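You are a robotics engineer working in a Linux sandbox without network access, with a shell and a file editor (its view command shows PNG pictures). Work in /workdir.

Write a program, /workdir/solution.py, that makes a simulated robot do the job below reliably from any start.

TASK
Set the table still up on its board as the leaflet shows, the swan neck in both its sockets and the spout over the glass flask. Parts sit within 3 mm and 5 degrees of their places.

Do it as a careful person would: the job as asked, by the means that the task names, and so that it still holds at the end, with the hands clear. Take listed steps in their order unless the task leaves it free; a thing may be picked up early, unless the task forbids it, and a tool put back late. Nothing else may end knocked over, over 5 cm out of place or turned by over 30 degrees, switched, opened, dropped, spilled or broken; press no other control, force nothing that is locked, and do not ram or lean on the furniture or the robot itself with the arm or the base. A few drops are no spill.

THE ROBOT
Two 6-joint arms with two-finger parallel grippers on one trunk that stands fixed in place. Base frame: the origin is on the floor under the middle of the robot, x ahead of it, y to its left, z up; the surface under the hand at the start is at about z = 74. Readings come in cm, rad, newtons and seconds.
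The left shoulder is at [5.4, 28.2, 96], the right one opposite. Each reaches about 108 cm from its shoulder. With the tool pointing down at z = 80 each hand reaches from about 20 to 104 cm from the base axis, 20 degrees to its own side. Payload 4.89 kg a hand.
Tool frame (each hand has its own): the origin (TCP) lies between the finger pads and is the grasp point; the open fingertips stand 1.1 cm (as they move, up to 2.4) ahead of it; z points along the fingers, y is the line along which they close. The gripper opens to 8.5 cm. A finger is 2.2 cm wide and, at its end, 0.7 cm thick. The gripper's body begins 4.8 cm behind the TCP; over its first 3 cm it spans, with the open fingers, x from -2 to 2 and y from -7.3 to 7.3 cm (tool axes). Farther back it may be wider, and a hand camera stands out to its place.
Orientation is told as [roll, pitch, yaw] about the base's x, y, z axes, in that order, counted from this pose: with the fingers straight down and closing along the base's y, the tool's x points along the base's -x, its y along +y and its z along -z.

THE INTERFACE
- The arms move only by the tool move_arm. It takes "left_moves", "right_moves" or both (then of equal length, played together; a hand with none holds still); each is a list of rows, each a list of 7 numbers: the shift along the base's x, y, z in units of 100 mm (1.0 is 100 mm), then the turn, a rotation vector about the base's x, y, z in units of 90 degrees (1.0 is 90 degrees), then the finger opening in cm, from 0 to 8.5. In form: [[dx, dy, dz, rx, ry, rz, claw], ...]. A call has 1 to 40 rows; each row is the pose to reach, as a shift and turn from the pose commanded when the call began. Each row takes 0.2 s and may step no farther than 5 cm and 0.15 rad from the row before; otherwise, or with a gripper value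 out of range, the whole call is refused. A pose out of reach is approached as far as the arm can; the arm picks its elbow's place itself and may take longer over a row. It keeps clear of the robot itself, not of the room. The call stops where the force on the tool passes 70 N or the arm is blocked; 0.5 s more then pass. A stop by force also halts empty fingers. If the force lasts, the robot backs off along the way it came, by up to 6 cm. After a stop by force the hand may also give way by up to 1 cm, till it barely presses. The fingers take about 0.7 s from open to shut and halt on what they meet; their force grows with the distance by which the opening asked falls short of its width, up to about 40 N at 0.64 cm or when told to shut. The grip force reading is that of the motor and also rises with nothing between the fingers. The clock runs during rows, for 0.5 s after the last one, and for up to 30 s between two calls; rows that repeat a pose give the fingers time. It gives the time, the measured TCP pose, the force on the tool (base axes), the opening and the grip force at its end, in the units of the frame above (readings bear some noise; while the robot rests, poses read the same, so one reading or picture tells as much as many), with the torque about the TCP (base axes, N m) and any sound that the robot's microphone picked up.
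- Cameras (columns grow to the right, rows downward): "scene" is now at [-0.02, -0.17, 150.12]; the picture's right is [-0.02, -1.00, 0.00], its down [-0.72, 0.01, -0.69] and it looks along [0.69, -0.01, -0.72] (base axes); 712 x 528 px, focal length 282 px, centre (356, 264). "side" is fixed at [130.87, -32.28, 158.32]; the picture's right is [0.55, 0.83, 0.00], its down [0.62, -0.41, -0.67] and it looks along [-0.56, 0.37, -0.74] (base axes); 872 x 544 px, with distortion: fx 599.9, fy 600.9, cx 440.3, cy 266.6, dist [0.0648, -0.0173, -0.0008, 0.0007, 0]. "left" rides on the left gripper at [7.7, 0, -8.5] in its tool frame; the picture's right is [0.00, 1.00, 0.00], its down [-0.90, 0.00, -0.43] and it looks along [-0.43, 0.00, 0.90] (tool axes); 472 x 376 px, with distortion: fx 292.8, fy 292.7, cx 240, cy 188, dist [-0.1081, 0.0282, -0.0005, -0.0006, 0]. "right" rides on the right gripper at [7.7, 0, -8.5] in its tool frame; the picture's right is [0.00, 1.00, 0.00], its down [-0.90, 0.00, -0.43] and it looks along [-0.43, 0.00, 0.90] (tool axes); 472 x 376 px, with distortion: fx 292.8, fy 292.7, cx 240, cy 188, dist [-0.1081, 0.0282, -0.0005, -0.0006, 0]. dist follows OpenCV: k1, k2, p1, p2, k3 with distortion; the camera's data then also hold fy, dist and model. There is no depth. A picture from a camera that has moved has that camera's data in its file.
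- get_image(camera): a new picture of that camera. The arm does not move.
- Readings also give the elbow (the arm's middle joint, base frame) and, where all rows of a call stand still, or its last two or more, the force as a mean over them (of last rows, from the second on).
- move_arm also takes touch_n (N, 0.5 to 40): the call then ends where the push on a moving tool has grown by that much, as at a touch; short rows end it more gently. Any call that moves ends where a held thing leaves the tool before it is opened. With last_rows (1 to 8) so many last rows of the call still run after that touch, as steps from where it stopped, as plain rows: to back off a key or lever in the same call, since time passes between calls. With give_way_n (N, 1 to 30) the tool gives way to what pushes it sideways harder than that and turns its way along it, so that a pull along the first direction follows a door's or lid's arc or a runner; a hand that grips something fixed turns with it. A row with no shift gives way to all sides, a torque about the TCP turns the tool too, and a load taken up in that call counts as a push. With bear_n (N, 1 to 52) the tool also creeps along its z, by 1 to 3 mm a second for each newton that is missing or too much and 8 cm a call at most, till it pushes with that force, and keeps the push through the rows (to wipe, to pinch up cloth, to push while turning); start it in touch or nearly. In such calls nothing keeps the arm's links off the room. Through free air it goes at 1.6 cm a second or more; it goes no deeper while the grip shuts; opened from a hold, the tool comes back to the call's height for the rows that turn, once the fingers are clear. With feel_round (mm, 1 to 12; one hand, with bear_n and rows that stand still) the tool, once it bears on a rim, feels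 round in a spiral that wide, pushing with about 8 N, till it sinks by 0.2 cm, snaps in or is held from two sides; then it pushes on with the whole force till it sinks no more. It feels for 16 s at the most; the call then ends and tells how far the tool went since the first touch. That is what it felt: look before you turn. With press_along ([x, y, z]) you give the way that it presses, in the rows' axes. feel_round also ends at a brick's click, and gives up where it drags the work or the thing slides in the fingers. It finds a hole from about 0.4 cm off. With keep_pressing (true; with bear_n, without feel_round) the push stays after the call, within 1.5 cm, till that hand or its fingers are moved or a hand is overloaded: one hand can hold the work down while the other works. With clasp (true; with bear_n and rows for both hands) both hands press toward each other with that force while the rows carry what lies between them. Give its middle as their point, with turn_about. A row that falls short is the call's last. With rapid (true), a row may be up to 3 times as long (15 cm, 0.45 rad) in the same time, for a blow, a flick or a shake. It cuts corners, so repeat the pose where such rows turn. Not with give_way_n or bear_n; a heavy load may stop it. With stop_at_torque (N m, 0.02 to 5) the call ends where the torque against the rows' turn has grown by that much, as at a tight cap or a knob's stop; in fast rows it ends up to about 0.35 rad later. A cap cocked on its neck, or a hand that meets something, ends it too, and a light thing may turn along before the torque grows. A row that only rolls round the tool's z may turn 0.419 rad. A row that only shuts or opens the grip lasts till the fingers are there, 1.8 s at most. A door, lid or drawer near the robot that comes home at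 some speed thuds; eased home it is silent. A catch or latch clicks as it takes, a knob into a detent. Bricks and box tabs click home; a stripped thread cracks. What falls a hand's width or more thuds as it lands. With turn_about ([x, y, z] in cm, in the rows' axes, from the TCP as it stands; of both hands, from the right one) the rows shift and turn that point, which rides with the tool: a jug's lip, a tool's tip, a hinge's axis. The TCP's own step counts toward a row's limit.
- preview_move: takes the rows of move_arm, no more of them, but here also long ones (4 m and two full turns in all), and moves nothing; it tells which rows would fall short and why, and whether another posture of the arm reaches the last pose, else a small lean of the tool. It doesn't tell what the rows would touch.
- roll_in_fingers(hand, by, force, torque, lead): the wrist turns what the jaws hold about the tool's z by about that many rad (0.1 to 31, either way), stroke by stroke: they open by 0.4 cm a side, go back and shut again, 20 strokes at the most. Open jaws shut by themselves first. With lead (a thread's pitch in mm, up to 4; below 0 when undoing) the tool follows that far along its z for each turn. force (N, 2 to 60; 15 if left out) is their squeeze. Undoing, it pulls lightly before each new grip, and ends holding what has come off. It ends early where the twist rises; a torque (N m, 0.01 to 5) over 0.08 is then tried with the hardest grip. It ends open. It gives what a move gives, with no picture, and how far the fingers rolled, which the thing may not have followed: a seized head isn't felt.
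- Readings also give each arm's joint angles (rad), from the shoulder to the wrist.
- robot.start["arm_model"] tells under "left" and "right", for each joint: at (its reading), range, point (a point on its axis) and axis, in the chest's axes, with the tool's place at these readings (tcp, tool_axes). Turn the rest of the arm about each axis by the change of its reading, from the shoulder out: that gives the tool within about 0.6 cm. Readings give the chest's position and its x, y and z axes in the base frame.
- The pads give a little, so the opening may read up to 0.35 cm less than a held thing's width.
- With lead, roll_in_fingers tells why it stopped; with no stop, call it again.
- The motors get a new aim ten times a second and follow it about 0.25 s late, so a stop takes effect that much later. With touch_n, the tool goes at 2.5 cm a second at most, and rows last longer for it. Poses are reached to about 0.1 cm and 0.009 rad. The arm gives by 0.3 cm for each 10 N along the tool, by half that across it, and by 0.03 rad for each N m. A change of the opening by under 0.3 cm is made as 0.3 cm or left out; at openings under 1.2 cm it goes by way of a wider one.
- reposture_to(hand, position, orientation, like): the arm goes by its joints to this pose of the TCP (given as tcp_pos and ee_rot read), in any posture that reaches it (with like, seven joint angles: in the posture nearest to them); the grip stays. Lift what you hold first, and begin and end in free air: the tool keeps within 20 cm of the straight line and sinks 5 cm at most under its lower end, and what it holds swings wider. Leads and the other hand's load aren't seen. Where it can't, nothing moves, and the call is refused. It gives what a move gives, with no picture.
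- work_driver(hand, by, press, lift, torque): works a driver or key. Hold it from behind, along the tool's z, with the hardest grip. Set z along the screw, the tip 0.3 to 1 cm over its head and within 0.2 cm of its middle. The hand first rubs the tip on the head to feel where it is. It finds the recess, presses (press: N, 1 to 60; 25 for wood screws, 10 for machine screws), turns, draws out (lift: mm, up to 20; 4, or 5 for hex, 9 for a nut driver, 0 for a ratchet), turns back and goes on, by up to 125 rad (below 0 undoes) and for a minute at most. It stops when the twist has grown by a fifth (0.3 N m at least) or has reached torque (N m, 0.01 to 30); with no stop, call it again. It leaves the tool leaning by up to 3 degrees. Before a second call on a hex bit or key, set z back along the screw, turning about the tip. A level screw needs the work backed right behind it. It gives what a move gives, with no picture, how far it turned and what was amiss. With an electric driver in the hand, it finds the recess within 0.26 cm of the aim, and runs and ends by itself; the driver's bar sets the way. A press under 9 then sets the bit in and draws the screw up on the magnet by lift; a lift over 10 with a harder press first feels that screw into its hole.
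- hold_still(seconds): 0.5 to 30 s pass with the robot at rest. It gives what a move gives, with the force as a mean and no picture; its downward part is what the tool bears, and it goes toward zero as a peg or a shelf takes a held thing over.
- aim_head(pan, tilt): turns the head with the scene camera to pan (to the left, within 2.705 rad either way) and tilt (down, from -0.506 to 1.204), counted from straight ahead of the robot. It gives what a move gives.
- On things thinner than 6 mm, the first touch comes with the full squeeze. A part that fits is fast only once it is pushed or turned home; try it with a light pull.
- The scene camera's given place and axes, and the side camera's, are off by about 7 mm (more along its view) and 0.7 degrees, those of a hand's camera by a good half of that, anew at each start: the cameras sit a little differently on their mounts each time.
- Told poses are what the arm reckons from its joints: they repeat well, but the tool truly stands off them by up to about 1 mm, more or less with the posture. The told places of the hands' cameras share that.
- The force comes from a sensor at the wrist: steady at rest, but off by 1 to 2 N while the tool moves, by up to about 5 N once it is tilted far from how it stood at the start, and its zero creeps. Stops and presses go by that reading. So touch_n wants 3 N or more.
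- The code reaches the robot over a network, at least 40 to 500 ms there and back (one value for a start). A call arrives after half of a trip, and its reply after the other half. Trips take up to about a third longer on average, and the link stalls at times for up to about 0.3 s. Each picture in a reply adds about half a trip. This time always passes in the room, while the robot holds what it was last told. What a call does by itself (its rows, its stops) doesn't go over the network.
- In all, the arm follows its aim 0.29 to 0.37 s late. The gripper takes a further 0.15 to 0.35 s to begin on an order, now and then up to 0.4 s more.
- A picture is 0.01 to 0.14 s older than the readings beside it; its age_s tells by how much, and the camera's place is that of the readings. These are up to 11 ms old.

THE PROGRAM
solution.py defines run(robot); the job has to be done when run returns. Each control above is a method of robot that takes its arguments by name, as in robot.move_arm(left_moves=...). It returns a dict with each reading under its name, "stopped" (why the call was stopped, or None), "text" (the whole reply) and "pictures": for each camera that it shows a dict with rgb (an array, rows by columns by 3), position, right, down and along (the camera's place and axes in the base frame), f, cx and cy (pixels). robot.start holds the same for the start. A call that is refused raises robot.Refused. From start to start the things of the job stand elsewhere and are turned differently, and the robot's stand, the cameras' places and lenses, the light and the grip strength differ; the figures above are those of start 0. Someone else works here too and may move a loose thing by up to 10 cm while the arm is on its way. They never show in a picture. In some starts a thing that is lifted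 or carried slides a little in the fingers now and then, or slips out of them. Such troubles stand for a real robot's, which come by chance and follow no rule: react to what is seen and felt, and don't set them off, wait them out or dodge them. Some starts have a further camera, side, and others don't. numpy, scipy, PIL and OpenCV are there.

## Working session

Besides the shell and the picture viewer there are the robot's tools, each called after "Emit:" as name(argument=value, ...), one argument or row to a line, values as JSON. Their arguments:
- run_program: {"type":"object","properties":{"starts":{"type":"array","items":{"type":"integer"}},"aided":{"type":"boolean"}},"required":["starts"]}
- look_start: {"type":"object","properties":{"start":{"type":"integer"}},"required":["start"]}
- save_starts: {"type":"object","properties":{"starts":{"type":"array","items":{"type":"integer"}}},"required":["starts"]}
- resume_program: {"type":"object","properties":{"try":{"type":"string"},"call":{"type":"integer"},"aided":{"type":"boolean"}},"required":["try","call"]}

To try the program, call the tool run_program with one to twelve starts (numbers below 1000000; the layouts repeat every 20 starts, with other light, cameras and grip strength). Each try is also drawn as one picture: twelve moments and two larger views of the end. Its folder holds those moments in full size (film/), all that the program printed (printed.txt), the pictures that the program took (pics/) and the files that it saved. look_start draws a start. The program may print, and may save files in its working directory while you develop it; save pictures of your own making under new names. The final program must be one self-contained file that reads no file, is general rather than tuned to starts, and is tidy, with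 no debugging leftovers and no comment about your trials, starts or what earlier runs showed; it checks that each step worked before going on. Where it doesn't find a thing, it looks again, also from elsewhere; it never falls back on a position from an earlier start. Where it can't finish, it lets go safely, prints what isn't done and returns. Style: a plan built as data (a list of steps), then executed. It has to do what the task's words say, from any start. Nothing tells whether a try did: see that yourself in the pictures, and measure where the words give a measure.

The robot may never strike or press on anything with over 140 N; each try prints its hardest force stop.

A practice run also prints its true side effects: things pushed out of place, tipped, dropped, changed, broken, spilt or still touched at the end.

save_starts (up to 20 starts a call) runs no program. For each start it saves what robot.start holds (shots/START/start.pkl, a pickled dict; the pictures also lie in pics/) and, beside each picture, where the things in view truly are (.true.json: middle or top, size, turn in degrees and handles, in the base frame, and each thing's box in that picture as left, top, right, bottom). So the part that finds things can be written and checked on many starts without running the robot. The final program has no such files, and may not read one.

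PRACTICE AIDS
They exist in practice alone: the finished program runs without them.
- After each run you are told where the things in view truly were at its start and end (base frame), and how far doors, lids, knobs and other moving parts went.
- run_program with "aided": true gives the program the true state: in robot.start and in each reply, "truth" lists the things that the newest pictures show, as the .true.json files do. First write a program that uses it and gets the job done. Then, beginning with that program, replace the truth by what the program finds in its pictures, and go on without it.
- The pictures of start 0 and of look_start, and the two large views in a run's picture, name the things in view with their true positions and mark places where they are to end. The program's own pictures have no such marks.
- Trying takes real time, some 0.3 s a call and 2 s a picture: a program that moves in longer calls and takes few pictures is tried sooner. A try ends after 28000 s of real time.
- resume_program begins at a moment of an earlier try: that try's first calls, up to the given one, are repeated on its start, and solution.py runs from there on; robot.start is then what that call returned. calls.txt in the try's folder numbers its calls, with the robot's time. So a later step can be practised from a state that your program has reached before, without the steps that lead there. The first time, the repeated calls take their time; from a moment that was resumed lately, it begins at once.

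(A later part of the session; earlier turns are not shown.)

```bash
cd /workdir; awk '/TROUBLE dropped/{f=1} f' runs/024_start20/log.txt | grep -vE "look_round|sweep|hold " | sed -E 's/ M \[[^]]*\]//' | cut -c1-250 | head -70
```

```text
   TROUBLE dropped
251   move r 1 unload/let_go t 618.3 [88.55, -22.85, 102.13] F [-0.4, 0.2, -1.0] w 2.2 0.1  
253   move r 9 unload/let_go t 622.4 [88.54, -22.85, 108.16] F [0.0, -0.2, -1.1] w 2.23 0.1  
   NOTE search neck err [3.31, 3.35, 2.14] -0.1 lean 98 False
== neck
   TROUBLE no grip brings the neck to its place
   NOTE search neck err [3.27, 3.39, 2.06] -0.1 lean 95 False
== neck
   TROUBLE no grip brings the neck to its place
   NOTE search neck err [3.3, 3.38, 2.01] -0.3 lean 96 False
== neck
   TROUBLE no grip brings the neck to its place
   NOTE search neck err [3.28, 3.38, 2.11] -0.0 lean 96 False
== neck
   TROUBLE no grip brings the neck to its place
   NOTE search neck err [3.23, 3.38, 2.29] -0.1 lean 98 False
== neck
314   move r 40 approach/travel t 844.6 [87.69, -17.35, 89.01] F [0.1, 0.1, -1.4] w 8.51 0.1  
315   move r 5 approach/travel t 846.6 [87.86, -17.45, 83.35] F [1.9, -3.6, 11.7] w 8.64 2.9  
   TROUBLE the arm did not arrive
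== neck
316   move r 3 approach/travel t 851.0 [87.91, -17.53, 83.18] F [3.4, -6.2, 21.9] w 8.6 0.9  
   TROUBLE the arm did not arrive
== neck
317   move r 3 approach/travel t 855.1 [87.83, -17.47, 83.13] F [5.9, -11.3, 29.3] w 8.57 0.1  
   TROUBLE the arm did not arrive
== neck
318   move r 3 approach/travel t 859.3 [87.05, -17.06, 80.73] F [-0.5, -6.5, 0.6] w 8.57 0.0  
   TROUBLE the arm did not arrive
== neck
319   move r 3 approach/travel t 863.5 [87.6, -17.11, 82.49] F [-1.5, -1.0, -2.0] w 8.51 0.1  
320   look 99 approach TRUE [88.2, -12.1, 76.6] y136 t96 z75.0
   refind 0 neck err [3.23, 2.91, 2.29] -1.1 [0.51, 0.58, 0.75, 0.77, 255.0]
   move right cost 12.0 tilt 14 w 1.0 False
321   move r 1 take t 866.0 [87.63, -17.16, 82.45] F [0.1, 0.5, -1.7] w 3.2 0.0  
322   move r 12 take t 869.4 [87.65, -17.17, 78.25] F [0.0, 0.4, -1.1] w 3.2 0.0  
323   look 100 take TRUE [88.2, -12.1, 76.6] y136 t96 z75.0
   refind 0 neck err [3.22, 2.9, 2.29] -1.2 [0.44, 0.59, 0.71, 0.95, 267.0]
324   move r 1 take t 871.6 [87.65, -17.2, 78.29] F [0.0, -0.1, -0.1] w 1.08 39.6  
326   look 101 take TRUE [87.9, -12.2, 76.6] y135 t96 z75.0
327   move r 7 take t 875.4 [87.65, -17.19, 80.13] F [-0.3, 0.4, -1.9] w 0.0 32.3 stopped in row 7 (right hand): the held thing left the tool; the commanded pose is now the measured one TRUE [87.9, -12.2, 76.5] y136 t94 z75.3 inhand [-3.1, -2.0, 4.9]
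   TROUBLE it slipped out of the fingers
328   move r 1 unload/let_go t 877.0 [87.65, -17.19, 80.15] F [-0.2, 0.1, -1.9] w 2.2 0.0  
330   move r 9 unload/let_go t 881.0 [87.61, -18.05, 83.01] F [0.1, 0.3, -1.8] w 2.2 0.0  
331   move r 5 unload/let_go t 883.0 [87.61, -18.06, 84.49] F [-0.1, 0.0, -2.1] w 2.2 0.0  
   NOTE search neck err [3.23, 3.43, 1.81] 0.3 lean 96 False
== neck
   TROUBLE no grip brings the neck to its place
   NOTE search neck err [3.26, 3.44, 1.42] 0.7 lean 92 False
== neck
   TROUBLE no grip brings the neck to its place
356   move r 7 wind_up/park t 976.5 [80.98, -5.74, 107.99] F [-0.3, -0.1, -0.7] w 8.51 0.1  
357   move r 19 wind_up/park t 981.3 [37.94, -62.04, 112.0] F [0.5, 0.0, -0.8] w 8.51 0.0  
bur-0.05 tri-0.07 boi-0.05 sie-0.06 col-0.02 dom-0.02 fla-0.02 coo0.02
FINAL burner [-0.01, -0.05, -0.0] 0 0
FINAL trivet [-0.02, -0.15, -0.0] -1.2722218725854067e-14 0
FINAL boiler [0.06, -0.26, 0.0] 0 0
FINAL sieve [-0.05, -0.34, -0.0] 0 0
FINAL column [0.06, -0.26, 0.0] 0 0
FINAL dome [0.08, -0.16, 0.0] 0 0
FINAL flask [0.03, -0.03, -0.0] 0 0
FINAL cooler [-0.04, -0.04, -0.0] 0.0 0
FINAL neck [-2.23, 2.01, -14.3] -52.99999999999996 94
```

```bash
cd /workdir; awk '/TROUBLE dropped/{f=1} f' runs/024_start25/log.txt | grep -vE "look_round|sweep|hold |park|let_go|line_up neck" | sed -E 's/ M \[[^]]*\]//; s/ F \[[^]]*\]//; s/ t [0-9.]+//; s/stopped in row ([0-9]+) \([a-z ]*\): touch.s line, as far along as the tool got/touch\1/' | cut -c1-170 | head -150
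```

```text
   TROUBLE dropped
   NOTE search neck err [2.47, -4.14, 2.01] 0.8 lean 94 False
== neck
311   move r 40 approach/travel [80.37, -46.55, 87.27] w 8.53 0.0  
312   move r 10 approach/travel [80.69, -47.72, 80.67] w 8.53 0.0  
313   look 102 approach TRUE [86.2, -44.4, 74.8] y-151 t97 z73.1
   refind 0 neck err [2.43, -4.16, 2.01] 0.7 [0.61, 0.47, 0.83, 0.68, 269.0]
   move right cost 13.2 tilt -54 w 1.0 True
314   move r 1 take [80.72, -47.71, 80.63] w 3.16 0.0  
315   move r 13 take [80.63, -47.71, 76.36] w 3.16 0.1 touch13 
316   move r 1 take [80.63, -47.71, 76.37] w 3.16 0.0  
318   move r 8 take [80.67, -47.78, 80.61] w 3.16 0.0  
   TROUBLE the fingers met something at the neck
   NOTE search neck err [2.47, -4.15, 2.33] 0.5 lean 97 False
== neck
331   move r 19 approach/travel [84.98, -42.15, 80.93] w 8.53 0.0  
332   look 106 approach TRUE [86.2, -44.4, 74.8] y-151 t97 z73.1
   refind 0 neck err [2.42, -4.17, 2.33] 0.5 [0.64, 0.45, 0.81, 0.71, 338.0]
   move right cost 4.6 tilt 1 w 1.0 False
333   move r 1 take [84.95, -42.14, 80.92] w 3.2 0.1  
334   move r 12 take [84.93, -42.12, 76.68] w 3.2 0.1  
335   look 107 take TRUE [86.2, -44.4, 74.8] y-151 t97 z73.1
   refind 0 neck err [2.41, -4.2, 2.33] 0.6 [0.64, 0.4, 0.82, 0.66, 308.0]
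336   move r 1 take [84.93, -42.14, 76.68] w 1.08 38.6  
338   look 108 take TRUE [86.2, -44.4, 74.8] y-150 t97 z73.1
339   move r 7 take [84.95, -42.16, 78.69] w 1.08 38.9  TRUE [86.2, -44.4, 76.8] y-150 t97 z75.1 inhand [-0.8, 2.2, 2.2]
340   move r 40 put_down/travel [64.56, -5.05, 88.87] w 1.08 38.6  TRUE [63.2, -2.8, 87.0] y29 t96 z85.2 inhand [-0.7, 2.3, 2.1]
341   move r 12 put_down/travel [62.6, -1.39, 79.14] w 1.08 38.6  TRUE [60.6, 0.3, 77.3] y47 t96 z75.5 inhand [-0.7, 2.3, 2.1]
342   move r 28 put_down/lower [62.6, -1.38, 76.69] w 1.08 39.0 touch24 TRUE [60.6, 0.4, 74.8] y47 t96 z73.2 inhand [-0.8, 2.3, 2.2]
   lower high 0.06 xy [-0.03, 0.04] turn [0.006, 0.005, 0.0]
   NOTE search neck err [-3.32, 3.26, 1.98] 0.3 lean 95 False
== neck
360   move r 40 approach/travel [65.03, 5.3, 85.82] w 8.53 0.0  
361   move r 5 approach/travel [65.04, 5.3, 80.5] w 8.53 0.0  
362   look 112 approach TRUE [60.5, 0.4, 74.8] y47 t97 z73.1
   refind 0 neck err [-3.39, 3.25, 1.99] 0.6 [0.33, 0.46, 0.77, 0.54, 192.0]
   move right cost 8.9 tilt 45 w 1.0 False
363   move r 1 take [64.99, 5.35, 80.54] w 3.16 0.0  
364   move r 12 take [64.97, 5.29, 76.51] w 3.16 0.0  
365   look 113 take TRUE [60.5, 0.4, 74.8] y47 t97 z73.1
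   TROUBLE the neck is not where it was
366   move r 1 take [64.97, 5.29, 76.51] w 3.16 0.0  
368   move r 8 take [64.99, 5.36, 80.57] w 3.16 0.0  
   NOTE search neck err [-3.37, 3.31, 1.73] 0.2 lean 92 False
== neck
381   move r 40 approach/travel [64.94, 5.39, 85.7] w 8.53 0.2  
382   move r 5 approach/travel [64.96, 5.38, 80.54] w 8.53 0.0  
383   look 117 approach TRUE [60.5, 0.4, 74.8] y47 t97 z73.1
   refind 0 neck err [-3.48, 3.27, 1.75] 1.0 [0.55, 0.62, 0.81, 0.7, 196.0]
   move right cost 8.8 tilt 42 w 1.0 False
384   move r 1 take [64.82, 5.48, 80.51] w 3.16 0.0  
385   move r 12 take [64.78, 5.51, 76.54] w 3.16 0.0  
386   look 118 take TRUE [60.5, 0.4, 74.8] y47 t97 z73.1
   refind 0 neck err [-3.5, 3.26, 1.76] 1.3 [0.62, 0.56, 0.7, 0.78, 172.0]
387   move r 1 take [64.79, 5.49, 76.58] w 1.08 38.5  
389   look 119 take TRUE [61.0, 0.3, 74.8] y51 t96 z73.2
390   move r 7 take [64.76, 5.5, 78.54] w 1.08 38.9  TRUE [61.0, 0.3, 76.8] y51 t96 z75.1 inhand [1.8, 6.3, 0.9]
391   move r 40 put_down/hover/travel [73.12, -41.64, 84.9] w 1.08 38.8  TRUE [72.4, -35.0, 84.9] y-102 t14 z80.0 inhand [1.8, 6.3, 1.0]
392   move r 7 put_down/hover/travel [74.23, -47.83, 85.56] w 1.08 38.9  TRUE [75.8, -41.4, 85.9] y-122 t3 z81.0 inhand [1.9, 6.3, 1.0]
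393   move l 26 put_down/hover/line_up/watch [61.57, -33.08, 97.23] w 8.53 0.0  TRUE [75.9, -41.4, 85.9] y-122 t3 z81.0 inhand [-0.3, -0.0, 20.1]
395   look 120 put_down/hover/line_up/watch TRUE [75.9, -41.4, 85.9] y-122 t3 z81.0 inhand [1.8, 6.3, 0.9]
396   look 121 put_down/hover/line_up/watch TRUE [75.9, -41.4, 85.9] y-122 t3 z81.0 inhand [-0.3, -0.0, 20.1]
   NOTE slid [-0.03, -0.04, -0.24] [0.2, -1.6, 0.6]
   NOTE watch 2 [-0.05, 0.12, -0.02] y0.8 t1.9 3
397   move r 10 put_down/hover [74.25, -47.77, 82.42] w 1.08 39.1  TRUE [75.9, -41.3, 82.9] y-122 t2 z78.0 inhand [1.8, 6.4, 1.0]
398   look 122 put_down/hover/line_up/watch TRUE [75.9, -41.3, 82.9] y-122 t2 z78.0 inhand [1.8, 6.4, 1.0]
399   look 123 put_down/hover/line_up/watch TRUE [75.9, -41.3, 82.9] y-122 t2 z78.0 inhand [2.2, 0.1, 21.8]
   NOTE watch 2 [-0.03, 0.05, -0.03] y0.8 t0.4 2
400   move r 1 put_down/hover [74.25, -47.77, 82.38] w 1.08 38.4  TRUE [75.8, -41.3, 82.9] y-121 t1 z77.9 inhand [1.9, 6.3, 0.9]
401   move r 30 put_down/lower [74.25, -47.77, 82.37] w 1.08 38.5  TRUE [75.8, -41.3, 82.9] y-121 t1 z77.9 inhand [1.9, 6.3, 0.9]
403   move r 10 put_down/lower [74.25, -47.77, 82.37] w 1.08 39.0  TRUE [75.8, -41.3, 82.8] y-121 t1 z77.9 inhand [1.8, 6.3, 1.0]
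   lower high 2.71 xy [0.02, -0.07] turn [-0.001, 0.003, -0.001]
   NOTE search neck err [0.35, -0.62, 0.6] 0.5 lean 6 False
== neck
422   move r 31 approach/travel [75.31, -40.79, 100.37] w 8.53 0.0  
423   look 127 approach TRUE [75.2, -41.0, 80.9] y-125 t7 z75.4
   refind 0 neck err [0.33, -0.63, 0.6] 0.3 [0.71, 0.72, 0.76, 0.95, 142.0]
424   move r 11 approach/travel [75.29, -40.79, 89.83] w 8.53 0.1  
425   look 128 approach TRUE [75.2, -41.0, 80.9] y-125 t7 z75.4
   refind 0 neck err [0.31, -0.6, 0.6] -0.0 [0.64, 0.63, 0.64, 0.94, 196.0]
   move right cost 1.3 tilt 23 w 1.0 True
426   move r 1 take [75.29, -40.69, 89.82] w 3.16 0.0  
427   move r 15 take [75.26, -40.75, 84.1] w 3.16 0.0  
428   look 129 take TRUE [75.2, -41.0, 80.9] y-125 t7 z75.4
   refind 0 neck err [0.32, -0.59, 0.6] -0.0 [0.53, 0.52, 0.62, 0.88, 251.0]
429   move r 1 take [75.26, -40.75, 84.1] w 1.08 38.6  
431   look 130 take TRUE [75.3, -41.0, 80.9] y-125 t6 z75.4
432   move r 7 take [75.25, -40.73, 86.08] w 1.08 39.4  TRUE [75.2, -41.0, 82.9] y-125 t6 z77.4 inhand [1.5, 0.2, 2.8]
433   move r 9 seat/hover/travel [75.22, -40.73, 99.31] w 3.64 0.1  TRUE [84.7, -46.7, 74.8] y-160 t97 z73.1 inhand [9.5, -9.0, 23.6]
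435   look 131 seat/hover/travel TRUE [84.7, -46.7, 74.8] y-160 t97 z73.1
   TROUBLE dropped
   NOTE search neck err [1.74, -4.47, 1.88] -0.0 lean 93 False
== neck
451   move r 19 approach/travel [78.73, -49.14, 80.77] w 8.53 0.2  
452   look 135 approach TRUE [84.7, -46.7, 74.8] y-160 t97 z73.1
   refind 0 neck err [1.69, -4.5, 1.89] -0.5 [0.52, 0.38, 0.63, 0.84, 195.0]
   move right cost 7.5 tilt 43 w 1.0 False
453   move r 1 take [78.77, -49.03, 80.75] w 3.16 0.1  
454   move r 11 take [78.77, -49.02, 76.82] w 3.16 0.0  
455   look 136 take TRUE [84.7, -46.7, 74.8] y-160 t97 z73.1
   refind 0 neck err [1.69, -4.51, 1.87] -0.7 [0.34, 0.35, 0.49, 0.78, 170.0]
456   move r 1 take [78.77, -49.03, 76.84] w 1.12 39.5  
458   look 137 take TRUE [84.5, -46.5, 74.8] y-158 t96 z73.2
459   move r 7 take [78.75, -49.07, 78.82] w 1.08 38.7  TRUE [84.5, -46.5, 76.8] y-158 t96 z75.1 inhand [1.7, 6.3, 1.1]
460   move r 31 put_down/hover/travel [74.21, -47.61, 85.58] w 1.08 38.7  TRUE [75.7, -41.2, 85.8] y-123 t3 z80.8 inhand [1.7, 6.3, 1.2]
461   move l 25 put_down/hover/line_up/watch [61.48, -32.99, 97.33] w 8.53 0.0  TRUE [75.7, -41.2, 85.8] y-123 t3 z80.8 inhand [0.0, 0.0, 20.1]
463   look 138 put_down/hover/line_up/watch TRUE [75.7, -41.2, 85.8] y-123 t3 z80.8 inhand [1.7, 6.3, 1.2]
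464   look 139 put_down/hover/line_up/watch TRUE [75.7, -41.2, 85.8] y-123 t3 z80.8 inhand [0.0, 0.0, 20.1]
   NOTE slid [-0.24, 0.08, -0.24] [-1.8, -3.1, 1.7]
   NOTE watch 2 [0.09, 0.09, -0.09] y-0.2 t3.6 3
465   move r 10 put_down/hover [74.33, -47.72, 84.21] w 1.08 38.8  TRUE [75.5, -41.1, 84.2] y-121 t2 z79.2 inhand [1.6, 6.3, 1.5]
466   look 140 put_down/hover/line_up/watch TRUE [75.5, -41.1, 84.2] y-121 t2 z79.2 inhand [1.6, 6.3, 1.5]
467   look 141 put_down/hover/line_up/watch TRUE [75.5, -41.1, 84.2] y-121 t2 z79.1 inhand [1.5, 0.0, 20.8]
   NOTE slid [0.12, -0.06, 0.57] [1.6, 2.6, 0.2]
   NOTE watch 2 [-0.0, 0.1, -0.04] y0.2 t1.6 2
468   move r 7 put_down/hover [74.44, -47.74, 83.87] w 1.08 38.8  TRUE [75.6, -41.1, 83.9] y-121 t1 z78.9 inhand [1.6, 6.4, 1.6]
469   look 142 put_down/hover/line_up/watch TRUE [75.6, -41.1, 83.9] y-121 t1 z78.9 inhand [1.6, 6.4, 1.6]
470   look 143 put_down/hover/line_up/watch TRUE [75.6, -41.1, 83.9] y-121 t1 z78.9 inhand [1.7, 0.1, 21.0]
   NOTE watch 2 [0.02, 0.07, -0.02] y0.0 t1.3 1
471   move r 6 put_down/hover [74.61, -47.86, 82.78] w 1.08 39.0  TRUE [75.7, -41.2, 82.9] y-121 t1 z77.9 inhand [1.7, 6.4, 1.5]
472   look 144 put_down/hover/line_up/watch TRUE [75.7, -41.2, 82.9] y-121 t1 z77.9 inhand [1.7, 6.4, 1.5]
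473   look 145 put_down/hover/line_up/watch TRUE [75.7, -41.2, 82.9] y-121 t1 z78.0 inhand [2.4, 0.0, 21.7]
   NOTE slid [-0.19, -0.04, -0.24] [-0.2, -2.6, 0.5]
   NOTE watch 2 [0.12, 0.0, -0.07] y-0.1 t2.8 1
474   move r 1 put_down/hover [74.61, -47.86, 82.79] w 1.08 39.2  TRUE [75.7, -41.2, 82.9] y-121 t1 z78.0 inhand [1.7, 6.4, 1.5]
475   look 146 put_down/hover/line_up/watch TRUE [75.7, -41.2, 82.9] y-121 t1 z78.0 inhand [1.7, 6.4, 1.5]
476   look 147 put_down/hover/line_up/watch TRUE [75.7, -41.2, 82.9] y-121 t1 z78.0 inhand [2.4, 0.0, 21.7]
   NOTE watch 2 [0.11, 0.01, -0.07] y0.1 t2.8 1
477   move r 1 put_down/hover [74.61, -47.86, 82.79] w 1.08 38.8  TRUE [75.7, -41.2, 82.9] y-121 t1 z78.0 inhand [1.7, 6.4, 1.5]
   TROUBLE the neck does not stay over its seat
480   move r 34 unload/put_down/travel [75.54, -48.17, 85.98] w 0.0 31.7 stopped in row 11 (right hand): the held thing left the tool; the commanded pose is now the measu
     TEXT heard: thud
   TROUBLE it slipped out of the fingers
   NOTE search neck err [4.04, 2.44, 0.54] -0.5 lean 78 False
== neck
497   move r 26 approach/travel [72.36, -33.37, 81.26] w 8.53 0.2  
498   look 151 approach TRUE [75.0, -39.2, 75.4] y122 t81 z73.7
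   refind 0 neck err [4.04, 2.42, 0.54] -0.6 [0.64, 0.67, 0.84, 0.72, 235.0]
   move right cost 5.3 tilt -28 w 1.0 False
499   move r 1 take [72.37, -33.38, 81.25] w 3.16 0.0  
500   move r 11 take [72.36, -33.39, 77.44] w 3.16 0.0  
501   look 152 take TRUE [75.0, -39.2, 75.4] y122 t81 z73.7
   refind 0 neck err [4.03, 2.43, 0.54] -0.5 [0.52, 0.53, 0.78, 0.66, 140.0]
502   move r 1 take [72.34, -33.37, 77.43] w 1.12 39.0  
504   look 153 take TRUE [74.7, -39.2, 75.4] y120 t81 z73.7
505   move r 7 take [72.32, -33.34, 79.33] w 1.12 38.5  TRUE [74.6, -39.2, 77.3] y119 t81 z75.5 inhand [-1.8, 6.3, 1.1]
506   move r 40 put_down/hover/travel [70.65, -45.6, 85.55] w 1.12 38.2  TRUE [75.5, -41.1, 86.0] y-120 t4 z81.0 inhand [-1.7, 6.3, 1.0]
507   move r 1 put_down/hover/travel [70.65, -45.61, 85.56] w 1.12 38.9  TRUE [75.5, -41.1, 86.0] y-120 t4 z81.0 inhand [-1.7, 6.3, 1.0]
508   move l 22 put_down/hover/line_up/watch [68.28, -13.58, 105.86] w 8.53 0.0  TRUE [75.5, -41.1, 86.0] y-120 t4 z81.0 inhand [-0.0, -0.0, 34.7]
510   look 154 put_down/hover/line_up/watch TRUE [75.5, -41.1, 86.0] y-120 t4 z81.0 inhand [-1.7, 6.4, 1.0]
```

```bash
cd /workdir && wc -l src/*.py dev/*.py && cat src/g_job.py
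```

```text
    80 src/a_geom.py
   162 src/b_shape.py
   172 src/c_things.py
   171 src/d_view.py
   397 src/d_wfind.py
   161 src/e_arm.py
   181 src/f_route.py
   481 src/g_job.py
     2 dev/all.py
    66 dev/ba.py
    37 dev/base.py
    34 dev/col.py
    17 dev/det.py
    12 dev/det2.py
    27 dev/det3.py
    15 dev/drop.py
    88 dev/hooks.py
    24 dev/inhand.py
    16 dev/load.py
    80 dev/meas.py
     7 dev/meas2.py
    84 dev/meas3.py
    40 dev/models0.py
     9 dev/mont.py
    15 dev/neckdrop.py
    26 dev/ov.py
    22 dev/plan.py
    15 dev/scan.py
    11 dev/show.py
    18 dev/side.py
  1316 dev/sol_v1_hooks.py
    17 dev/stray.py
    18 dev/survey_run.py
    11 dev/tab.py
     8 dev/tip.py
    25 dev/topple.py
  3865 total


# ---------------------------------------------------------------- the plan

# seat: where the part ends, in the frame of its base. on: the parts that take it.
# hover: the height from which it is let down. aside: how far along the board it stays off until then.
# caught: the height over its seat below which the part is surely inside what takes it.
Step = namedtuple("Step", "part seat on hover aside caught base", defaults=("board",))

PLAN = [
    Step("burner", (-8, 0, 1.8), (), 2.0, 0, 0.25),
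    Step("trivet", (-8, 0, 1.8), (), 2.0, 0, 0.3),
    Step("boiler", (-8, 0, 5.7), ("trivet",), 2.5, 0, 0.35),
    Step("sieve", (-8, 0, 11.1), ("boiler",), 3.2, 0, 0.6),
    Step("column", (-8, 0, 11.7), ("boiler",), 2.5, 0, 0.5),
    Step("dome", (-8, 0, 15.7), ("column",), 2.5, 0, 0.5),
    Step("flask", (11, 0, 1.8), (), 0.7, 0.7, 0.25),
    Step("cooler", (5, 0, 7.8), (), 2.5, 0, 0.25),
    Step("neck", (-1.5, 0, 15.6), ("dome", "cooler"), 2.7, 0, 0.6),
]
BACK_ON_REST = Step("neck", (0, 0, NECK_ON_REST), (), 2.7, 0, 0.6, "rest")
STEPS = {step.part: step for step in PLAN}
PARTS = list(STEPS)
MOST_SHIFT, MOST_TURN = 0.3, np.radians(5)

# Where each hand looks from: beyond the table's near edge, to its own side, and its yaw in degrees.
SURVEYS = [[(12, 42, 0), (12, 14, 0), (36, 12, 0), (24, 8, 90), (32, 26, 160), (36, 42, 0), (24, 48, -90)],
           [(6, 30, -40), (6, 4, 30), (24, 4, -40), (18, 24, 60), (20, 36, 130), (44, 24, 40), (40, 40, -50)]]
SURVEY_Z = 108.0

# Shifts along and across the fingers and turns about the vertical, tried three at a time where a part won't go in.
NUDGES = [[(0, 0, 0), (0.3, 0, 0), (-0.3, 0, 0)], [(0, 0, 0), (0, 0.25, 0), (0, -0.25, 0)],
          [(0, 0, 0), (0, 0, 0.035), (0, 0, -0.035)]]
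# How far a part may have slid down and turned in the fingers, and its play about such a guess.
SLIDES, TWISTS = (0, 0.4, 0.8, 1.2, 1.6), (-0.1, -0.05, 0, 0.05, 0.1)
USUAL_PLAY = (0.1, 0.04, 0.4, 0.005, 0.03, 0.005)
PLAY = {"trivet": (0.15, 0.1, 0.4, 0.03, 0.05, 0.08), "cooler": (0.1, 0.04, 0.4, 0.005, 0.03, 0.08)}
MOST_TRIES, MOST_REPEATS = 8, 4


class Load:
    """A part in an arm's fingers; `held` is its pose in the tool's frame, `source` the pose it was taken from."""

    def __init__(self, arm, name, frame, view, things):
        self.arm, self.name, self.held = arm, name, inverse(arm.tool) @ frame
        self.source, self.things, self.slid = frame, things, False
        self.remember(view)

    @property
    def frame(self):
        return self.arm.tool @ self.held

    @property
    def balls(self):
        points = skin_of({self.name: self.held})[::3]
        return np.c_[points, np.full(len(points), 0.2)]

    def measure(self, views, guesses, reaches=CLOSE):
        """The best match of the part in the views, fitted from guesses of its pose in the tool's frame."""
        name, tool, matches = self.name, self.arm.tool, []
        pivot = pose((*self.frame[:2, 3], top_of(name, self.frame) - 1)) @ self.arm.across
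        leeway = Leeway(pivot, np.array(PLAY.get(name, USUAL_PLAY)))
        for guess in guesses:
            things = {**self.things, name: tool @ guess}
            things.update(fit(views, things, {name: leeway}, reaches))
            matches.append(match(views, things, name))
        best = max(matches, key=lambda found: found.edges)
        return best._replace(frame=inverse(tool) @ best.frame)

    def remember(self, view):
        """Keeps how the part shows in the hand's own camera while its pose is known."""
        self.seen = self.measure([view], [self.held])

    def follow(self, views):
        """Corrects the part's pose if the views show that it has moved in the fingers."""
        if len(views) == 1:
            return self.follow_slide(views[0])
        frame = refined(views, self.things, self.name, self.frame, self.arm.tool[:3, 3]).frame
        if apart(self.name, frame, self.frame) > 0.2:
            self.held, self.slid = inverse(self.arm.tool) @ frame, True
            self.remember(views[0])

    def follow_slide(self, view):
        """The same from the hand's own camera alone, by how the part showed in it before."""
        slides = [inverse(self.arm.tool) @ raised(self.frame, -slide) for slide in SLIDES]
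        seen, other = self.measure([view], [self.held]), self.measure([view], slides, WIDE)
        seen = other if other.edges > 1.14 * seen.edges else seen
        if self.name in PLAY:
            other = self.measure([view], [seen.frame @ spun(twist) for twist in TWISTS])
            seen = other if other.edges > 1.03 * seen.edges else seen
        slide = seen.frame @ inverse(self.seen.frame)
        points, normals, *_ = view.edges(self.name, {self.name: view.tool @ self.seen.frame}, 1.5)
        shifts = view.project(carry(view.tool @ slide @ inverse(view.tool), points)) - view.project(points)
        if np.percentile(np.abs((shifts * normals).sum(1)), 98) > 4:
            self.held, self.seen, self.slid = slide @ self.held, seen, True


class Job:
    def __init__(self, robot):
        self.robot = robot
        self.arms = [Arm(robot, hand) for hand in HANDS]
        self.cameras = {name: Camera() for name in (*HANDS, "scene")}
        self.surveys = itertools.cycle(SURVEYS)
        self.things, self.sights, self.missing, self.done = {}, {}, {}, []
        self.tries, self.troubles = Counter(), Counter()
        self.table = self.load = None

    # ------------------------------------------------------------ moving

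    def other(self, arm):
        return self.arms[arm is self.arms[0]]

    def travel(self, arm, tool):
        self.park(self.other(arm))
        way = Space(self.things, self.table).way(arm, arm.drawn_in(tool), self.load.balls if self.load else ())
        if way is None:
            raise Trouble("there is no clear way")
        if not arm.follow(way):
            raise Trouble("the arm did not arrive")

    def park(self, arm):
        if not arm.parked:
            arm.rise_to(SURVEY_Z)
            arm.swing(arm.berth, 8.5)

    # ------------------------------------------------------------ looking

    def look(self, arm):
        picture = self.robot.get_image(camera=arm.hand)["pictures"][arm.hand]
        return View(picture, self.cameras[arm.hand], arm.tool, arm.opening)

    def sweep(self):
        """Pictures of the whole table from the head and both hands."""
        for arm in self.arms:
            self.park(arm)
        views = [View(self.robot.get_image(camera="scene")["pictures"]["scene"], self.cameras["scene"])]
        near, stations = Chart(views).table()[0, 0], next(self.surveys)
        for arm in self.arms:
            for ahead, aside, yaw in stations:
                arm.swing(tool_pose((near + ahead, aside * arm.side, SURVEY_Z), np.radians(yaw) * arm.side))
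                views.append(self.look(arm))
            self.park(arm)
        return views

    def look_round(self, spot):
        """Pictures of a spot from three sides."""
        arm = min(self.arms, key=lambda one: np.linalg.norm(one.foot[:2] - spot[:2]) - 20 * (one.aim[2, 3] < SURVEY_Z))
        self.park(self.other(arm))
        heading, views = np.arctan2(*(spot - arm.foot)[1::-1]), []
        height = max(TABLE_Z + 24, spot[2] + 14, *[top_of(name, self.things[name]) + 6 for name in self.done])
        for yaw in heading + np.radians([0, 80, -80]):
            tool = tool_pose((*(spot[:2] - 6 * np.array([np.cos(yaw), np.sin(yaw)])), height), yaw)
            with suppress(Trouble):
                self.travel(arm, tool)
            arm.set_claw(8.5)
            views.append(self.look(arm))
        return views

    def survey(self):
        views = []
        for _ in SURVEYS:
            views += self.sweep()
            self.things = recognise(views, PARTS)
            if all(name in self.things for name in ("board", *PARTS)):
                break
        self.table = Chart(views).table()
        for name, frame in self.things.items():
            self.sights[name] = best_views([view for view in views if view.tool is not None], frame[:3, 3], 3)
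        self.missing = {name: None for name in ("board", *PARTS) if name not in self.things}

    def miss(self, name):
        """Notes that a thing has to be looked for before anything else is done."""
        self.missing[name] = self.things[name][:3, 3]
        if name in self.done:
            self.done.remove(name)

    def refind(self, name, view, most=1.5):
        """Measures a thing anew where it was."""
        before, others = self.things[name], without(self.things, name)
        found = settled([view], others, name, [before])
        off = apart(name, found.frame, before)
        if off > most or not borne_out([view], {**others, name: found.frame}, name, 0.33):
            self.miss(name)
            raise Trouble(f"the {name} is not where it was")
        self.sights[name] = (self.sights[name][-5:] if off < 0.5 else []) + [view]
        start = before if off < 0.5 else found.frame
        self.things.update(fit(self.sights[name], {**others, name: start}, {name: standing(name, start)}, CLOSE))

    def search(self, name):
        """Looks for a thing round the spot where it was last, then all over the table."""
        spot, found, views = self.missing[name], {}, []
        if spot is not None:
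            views = self.look_round(spot)
            bounds = np.clip([spot[:2] - 30, spot[:2] + 30], self.table[0] - 3, self.table[1] + 3)
            found = self.at_seat(name, spot, views) or self.locate(name, views, *bounds)
        if name not in found:
            views = self.sweep()[1:]
            found = self.locate(name, views, self.table[0] - 3, self.table[1] + 3)
        if name not in found:
            raise Trouble(f"the {name} is nowhere to be seen")
        if name == "board":
            found.update({part: found[name] @ inverse(self.things[name]) @ self.things[part] for part in self.done})
        self.things.update(found)
        if name in MARKS:
            self.things[name] = aim_mark(views, self.things, name)
        self.sights[name] = best_views(views, found[name][:3, 3], 3)
        del self.missing[name]
        if name in STEPS and self.misfit(STEPS[name]) < 0.85 + 0.1 * self.tries[name]:
            self.done.append(name)

    def locate(self, name, views, *bounds):
        """Finds a thing standing clear of the others, or else a part as it has fallen."""
        chart, others = Chart(views, *bounds), without(self.things, *self.missing)
        if name == "board":
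            return identify(chart, without(others, *self.done), [name], least=0.15)
        found = identify_neck(chart, without(others, "rest")) if name == "neck" else identify(chart, others, [name], 0.45)
        if name not in found:
            found.update(identify_fallen(Chart(views, *bounds, on_wood=True), {**others, **found}, name))
        return found

    def at_seat(self, name, spot, views):
        """Finds a part that was last near its seat there, and measures the board in the same views."""
        board = self.things.get("board")
        if name not in STEPS or gap_xy(pose(spot), board @ pose(STEPS[name].seat)) > 4:
            return {}
        seat, others = pose(STEPS[name].seat), without(self.things, name)
        found = fit(views, {**others, name: board @ seat}, {"board": standing("board", board, 0.3, 0.02)})
        seen = find_seated(views, {**others, **found}, name, [found["board"] @ seat])
        return {**found, name: seen.frame} if min(seen.edges, seen.crown) > 0.3 else {}

    def misfit(self, step):
        """How far a part is from its seat, as a share of what is allowed."""
        off, fold = inverse(self.things["board"] @ pose(step.seat)) @ self.things[step.part], KINDS[step.part].fold
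        turn = np.hypot(wrapped(yaw_of(off), 2 * np.pi / fold) if fold else 0, lean_of(off))
        return max(np.linalg.norm(off[:3, 3]) / MOST_SHIFT, turn / MOST_TURN)

    def watch(self):
        """Measures the held part anew and gives the pictures. The neck is also seen from its side by the other hand."""
        arm, helper = self.load.arm, self.other(self.load.arm)
        if self.load.name == "neck" and helper.parked:
            tool = viewpoint(helper, arm, Space(self.things, self.table), self.load.frame)
            if tool is not None:
                helper.swing(tool)
                arm.rest()
        views = [self.look(one) for one in ((arm,) if helper.parked else (arm, helper))]
        self.load.follow(views)
        return views

    # ------------------------------------------------------------ handling

    def goal(self, step):
        """A part's seat: between where its base has it and where the parts that take it stand."""
        goal = self.things[step.base] @ pose(step.seat)
        if step.on:
            middles = np.array([self.things[name][:2, 3] for name in step.on])
            goal[:2, 3] += 0.6 * (middles.mean(0) - goal[:2, 3])
            if len(middles) == 2:
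                goal = goal @ spun(0.6 * wrapped(np.arctan2(*(middles[1] - middles[0])[::-1]) - yaw_of(goal)))
        return goal

    def lifts(self, step):
        """The ways into and out of a part's seat, as shifts from it."""
        heights = np.r_[np.linspace(0, step.hover, 3), step.hover + np.array([0.8, 1.6, 2.4, 3.5])]
        straight = heights[:, None] * UP
        return np.r_[straight, straight[2:] + step.aside * self.things["board"][:3, 0]] if step.aside else straight

    def approach(self, step):
        """Brings a hand over the part and makes sure of the part's place. Gives the move, and if it is the last."""
        name = step.part
        move, last = next_move(self.arms, self.table, self.things, name, self.goal(step), self.lifts(step))
        if move is None:
            self.miss(name)
            raise Trouble(f"no grip brings the {name} to its place")
        hold = inverse(self.things[name]) @ move.take
        for clear in (4.9,) if toppled(self.things[name]) else (15.4, 4.9):
            take = self.things[name] @ hold
            self.travel(move.arm, raised(take, top_of(name, self.things[name]) + clear - take[2, 3]))
            self.refind(name, self.look(move.arm))
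        return move._replace(take=self.things[name] @ hold), last

    def take(self, name, move):
        arm = move.arm
        arm.go(raised(move.take, arm.aim[2, 3] - move.take[2, 3]), move.width + OPEN_TO_TAKE)
        above = arm.aim
        try:
            if not arm.go(move.take, step=0.5, touch_n=5):
                raise Trouble(f"the fingers met something at the {name}")
            self.refind(name, self.look(arm), 0.6)
            arm.set_claw(0)
            if abs(arm.opening - move.width) > 0.45:
                raise Trouble(f"the fingers missed the {name}")
        except Trouble:
            arm.set_claw(move.width + OPEN_TO_TAKE)
            arm.go(above, step=1)
            self.miss(name)
            raise
        view, frame = self.look(arm), self.things.pop(name)
        turns = name in ("trivet", "neck") or toppled(frame)
        squeeze = Leeway(pose(arm.tool[:3, 3]) @ arm.across, np.array([0.01, 0.2, 0, 0, 0, 0.08 * turns]))
        reaches = (15, 12, *WIDE) if name == "trivet" or toppled(frame) else CLOSE
        frame = fit([view], {**self.things, name: frame}, {name: squeeze}, reaches)[name]
        self.load, arm.gripped = Load(arm, name, frame, view, self.things), arm.opening
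        if not arm.go(raised(arm.aim, 2), step=0.6):
            raise Trouble(f"the {name} does not come up")

    def easiest(self, frames):
        """Of the tool poses that have the held part at one of these poses, the safest, or else the last."""
        arm, tools = self.load.arm, np.array(frames) @ inverse(self.load.held)
        ways = np.stack([pose(lift) @ tools for lift in STRAIGHT], 1)
        risks = Space(self.things, self.table).risks(arm, ways, [round(arm.opening + OPEN_TO_LEAVE, 1)])
        costs = strains(arm, ways) + risks
        return tools[costs.argmin() if np.isfinite(costs).any() else -1]

    def tool_for(self, goal, leave):
        """The tool pose that has the held part at the goal, turned about as the pose `leave` has it."""
        turn, fold = yaw_of(leave @ self.load.held) - yaw_of(goal), KINDS[self.load.name].fold
        turn -= wrapped(turn, 2 * np.pi / fold) if fold else 0
        return goal @ spun(turn) @ inverse(self.load.held)

    def line_up(self, step):
        """Measures the held part and what it goes on in the same pictures."""
        views = self.watch()
        things = {**self.things, step.part: self.load.frame}
        leeways = {name: standing(name, things[name], 0.4, 0.02) for name in (step.base, *step.on)}
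        for name, frame in fit(views, things, leeways, CLOSE).items():
            found = match(views, {**things, name: frame}, name)
            if found.points > 60 and found.edges < 0.2:
                self.miss(name)
                raise Trouble(f"the {name} is not where it was")
            self.things[name] = between(things[name], frame, 0.6 if apart(name, frame, things[name]) < 0.4 else 1)

    def lower(self, tool):
        """Lets the part down till it rests, and presses it home if that is above the tool pose."""
        arm = self.load.arm
        arm.follow(line(arm.aim, raised(tool, -0.8), 0.12, eased=False), touch_n=4)
        arm.rest()
        for _ in range(5):
            before = arm.tool[2, 3]
            if before < tool[2, 3] + 0.12:
                break
            arm.follow([arm.aim] * 10, bear_n=5, give_way_n=1.5, press_along=[0, 0, -1])
            if arm.tool[2, 3] > before - 0.04:
                break

    def let_go(self, frame):
        """Opens the fingers on a part that rests at this pose, and lifts the hand off it."""
        arm, name, source = self.load.arm, self.load.name, self.load.source
        opening, self.load, arm.gripped = arm.gripped + OPEN_TO_LEAVE, None, None
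        self.things[name], self.sights[name] = frame, []
        arm.set_claw(opening)
        self.park(self.other(arm))
        if toppled(source):
            arm.go(arm.aim @ pose(-3 * UP), step=0.6)
        arm.rise_to(top_of(name, frame) + 5, 1.2)

    def hover(self, step, leave, nudge=(0, 0, 0)):
        """Brings the part over its seat. Gives the tool pose that seats it."""
        load, arm = self.load, self.load.arm
        if gap_xy(load.frame, self.goal(step)) > 3 or toppled(load.frame):
            first = pose(step.aside * self.things["board"][:3, 0] + (step.hover + 3 * toppled(load.source)) * UP)
            self.travel(arm, first @ self.tool_for(self.goal(step), leave))
        for _ in range(5):
            self.line_up(step)
            tool = self.tool_for(pose(carry(arm.across, (*nudge[:2], 0))) @ self.goal(step) @ spun(nudge[2]), leave)
            off = max(gap_xy(tool, arm.tool), 5 * np.linalg.norm(turn_between(tool, arm.tool)))
            if off > 0.8:
                self.park(self.other(arm))
            arm.go(raised(tool, step.hover), step=0.5)
            if off < 0.15:
                return tool
        raise Trouble(f"the {step.part} does not stay over its seat")

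    def seat(self, step, leave):
        load, arm, is_neck = self.load, self.load.arm, step.part == "neck"
        for nudge in NUDGES[(self.tries[step.part] - 1) % len(NUDGES)]:
            self.lower(self.hover(step, leave, nudge))
            self.watch()
            goal = self.goal(step)
            high = (load.frame - goal)[2, 3]
            if -0.45 < (apart("neck", load.frame, goal) if is_neck else high) < step.caught:
                self.let_go(set_upright(load.frame, goal[2, 3]))
                return self.inspect(step, arm, load.slid or abs(high) > 0.18 or is_neck)
            arm.go(raised(arm.aim, step.hover - min(high, 1)), step=0.5)
        raise Trouble(f"the {step.part} does not go in")

    def inspect(self, step, arm, doubtful):
        """Counts a part as done if one picture leaves no doubt; else it is to be looked at from all sides."""
        name, view = step.part, self.look(arm)
        self.things.update(fit([view], self.things, {name: standing(name, self.things[name], 0.2, 0.03)}, CLOSE))
        if doubtful or self.misfit(step) > 0.75 or not borne_out([view], self.things, name, 0.35):
            self.miss(name)
        else:
            self.done.append(name)

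    def put_down(self, frames):
        """Sets the held part down at the safest of these poses, to be looked at anew."""
        load, tool = self.load, self.easiest(frames)
        rests = places_aside(self.table, without(self.things, *self.missing), "neck") if load.name == "neck" else []
        if rests and apart("neck", tool @ load.held, rests[0]) < 1.5:
            tool = self.hover(BACK_ON_REST, tool)
        else:
            self.travel(load.arm, raised(tool, 2.5))
        self.lower(tool)
        self.let_go(load.frame)
        self.miss(load.name)

    def unload(self):
        """Empties the hand after a step has gone wrong."""
        load = self.load
        if load.arm.lost_hold:
            self.let_go(load.frame)
            self.missing[load.name] = self.things.pop(load.name)[:3, 3] * [1, 1, 0] + UP * TABLE_Z
        else:
            self.put_down([*places_aside(self.table, self.things, load.name), load.source])

    # ------------------------------------------------------------ the whole job

    def do(self, step):
        move, last = self.approach(step)
        self.take(step.part, move)
        if last:
            self.seat(step, move.leave)
        else:
            self.put_down([move.goal])

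    def review(self):
        """Looks the finished still over, and counts no part as done that plainly doesn't show at its seat."""
        views = self.look_round(self.things["board"][:3, 3])
        for name in list(self.done):
            seen = match(views, self.things, name)
            if seen.points > 150 and seen.edges < 0.2:
                self.done.remove(name)

    def advance(self):
        """Does what is due next. Tells whether there is more to do."""
        step = next((step for step in PLAN if step.part not in self.done), None)
        if self.load:
            self.unload()
        elif self.missing:
            self.search("board" if "board" in self.missing else next(iter(self.missing)))
        elif step and self.tries[step.part] < MOST_TRIES:
            self.tries[step.part] += 1
            self.do(step)
        else:
            return False
        return True

    def work(self):
        """Goes through the plan, and on after troubles unless the same one keeps coming back."""
        self.survey()
        while max(self.troubles.values(), default=0) < MOST_REPEATS:
            try:
                if not self.advance():
                    return self.review()
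            except (Trouble, self.robot.Refused) as trouble:
                print(f"Setback: {trouble}.")
                self.troubles[len(self.done), str(trouble)] += 1

    def wind_up(self):
        """Empties the hands, takes them out of the way and tells what is not done."""
        with suppress(Trouble, self.robot.Refused):
            if self.load:
                self.unload()
        if load := self.load:
            load.arm.gripped, drop = load.arm.opening, skin_of({load.name: load.frame})[:, 2].min() - TABLE_Z
            with suppress(Trouble):
                self.lower(raised(load.arm.aim, -drop))
            self.let_go(load.frame)
        for arm in self.arms:
            self.park(arm)
        undone = [name for name in PARTS if name not in self.done]
        print(f"Not in place: {', '.join(undone)}." if undone else "The still is set up.")


def run(robot):
    job = Job(robot)
    try:
        job.work()
    except Exception as error:
        print(f"Stopped by {error!r}.")
    job.wind_up()
```

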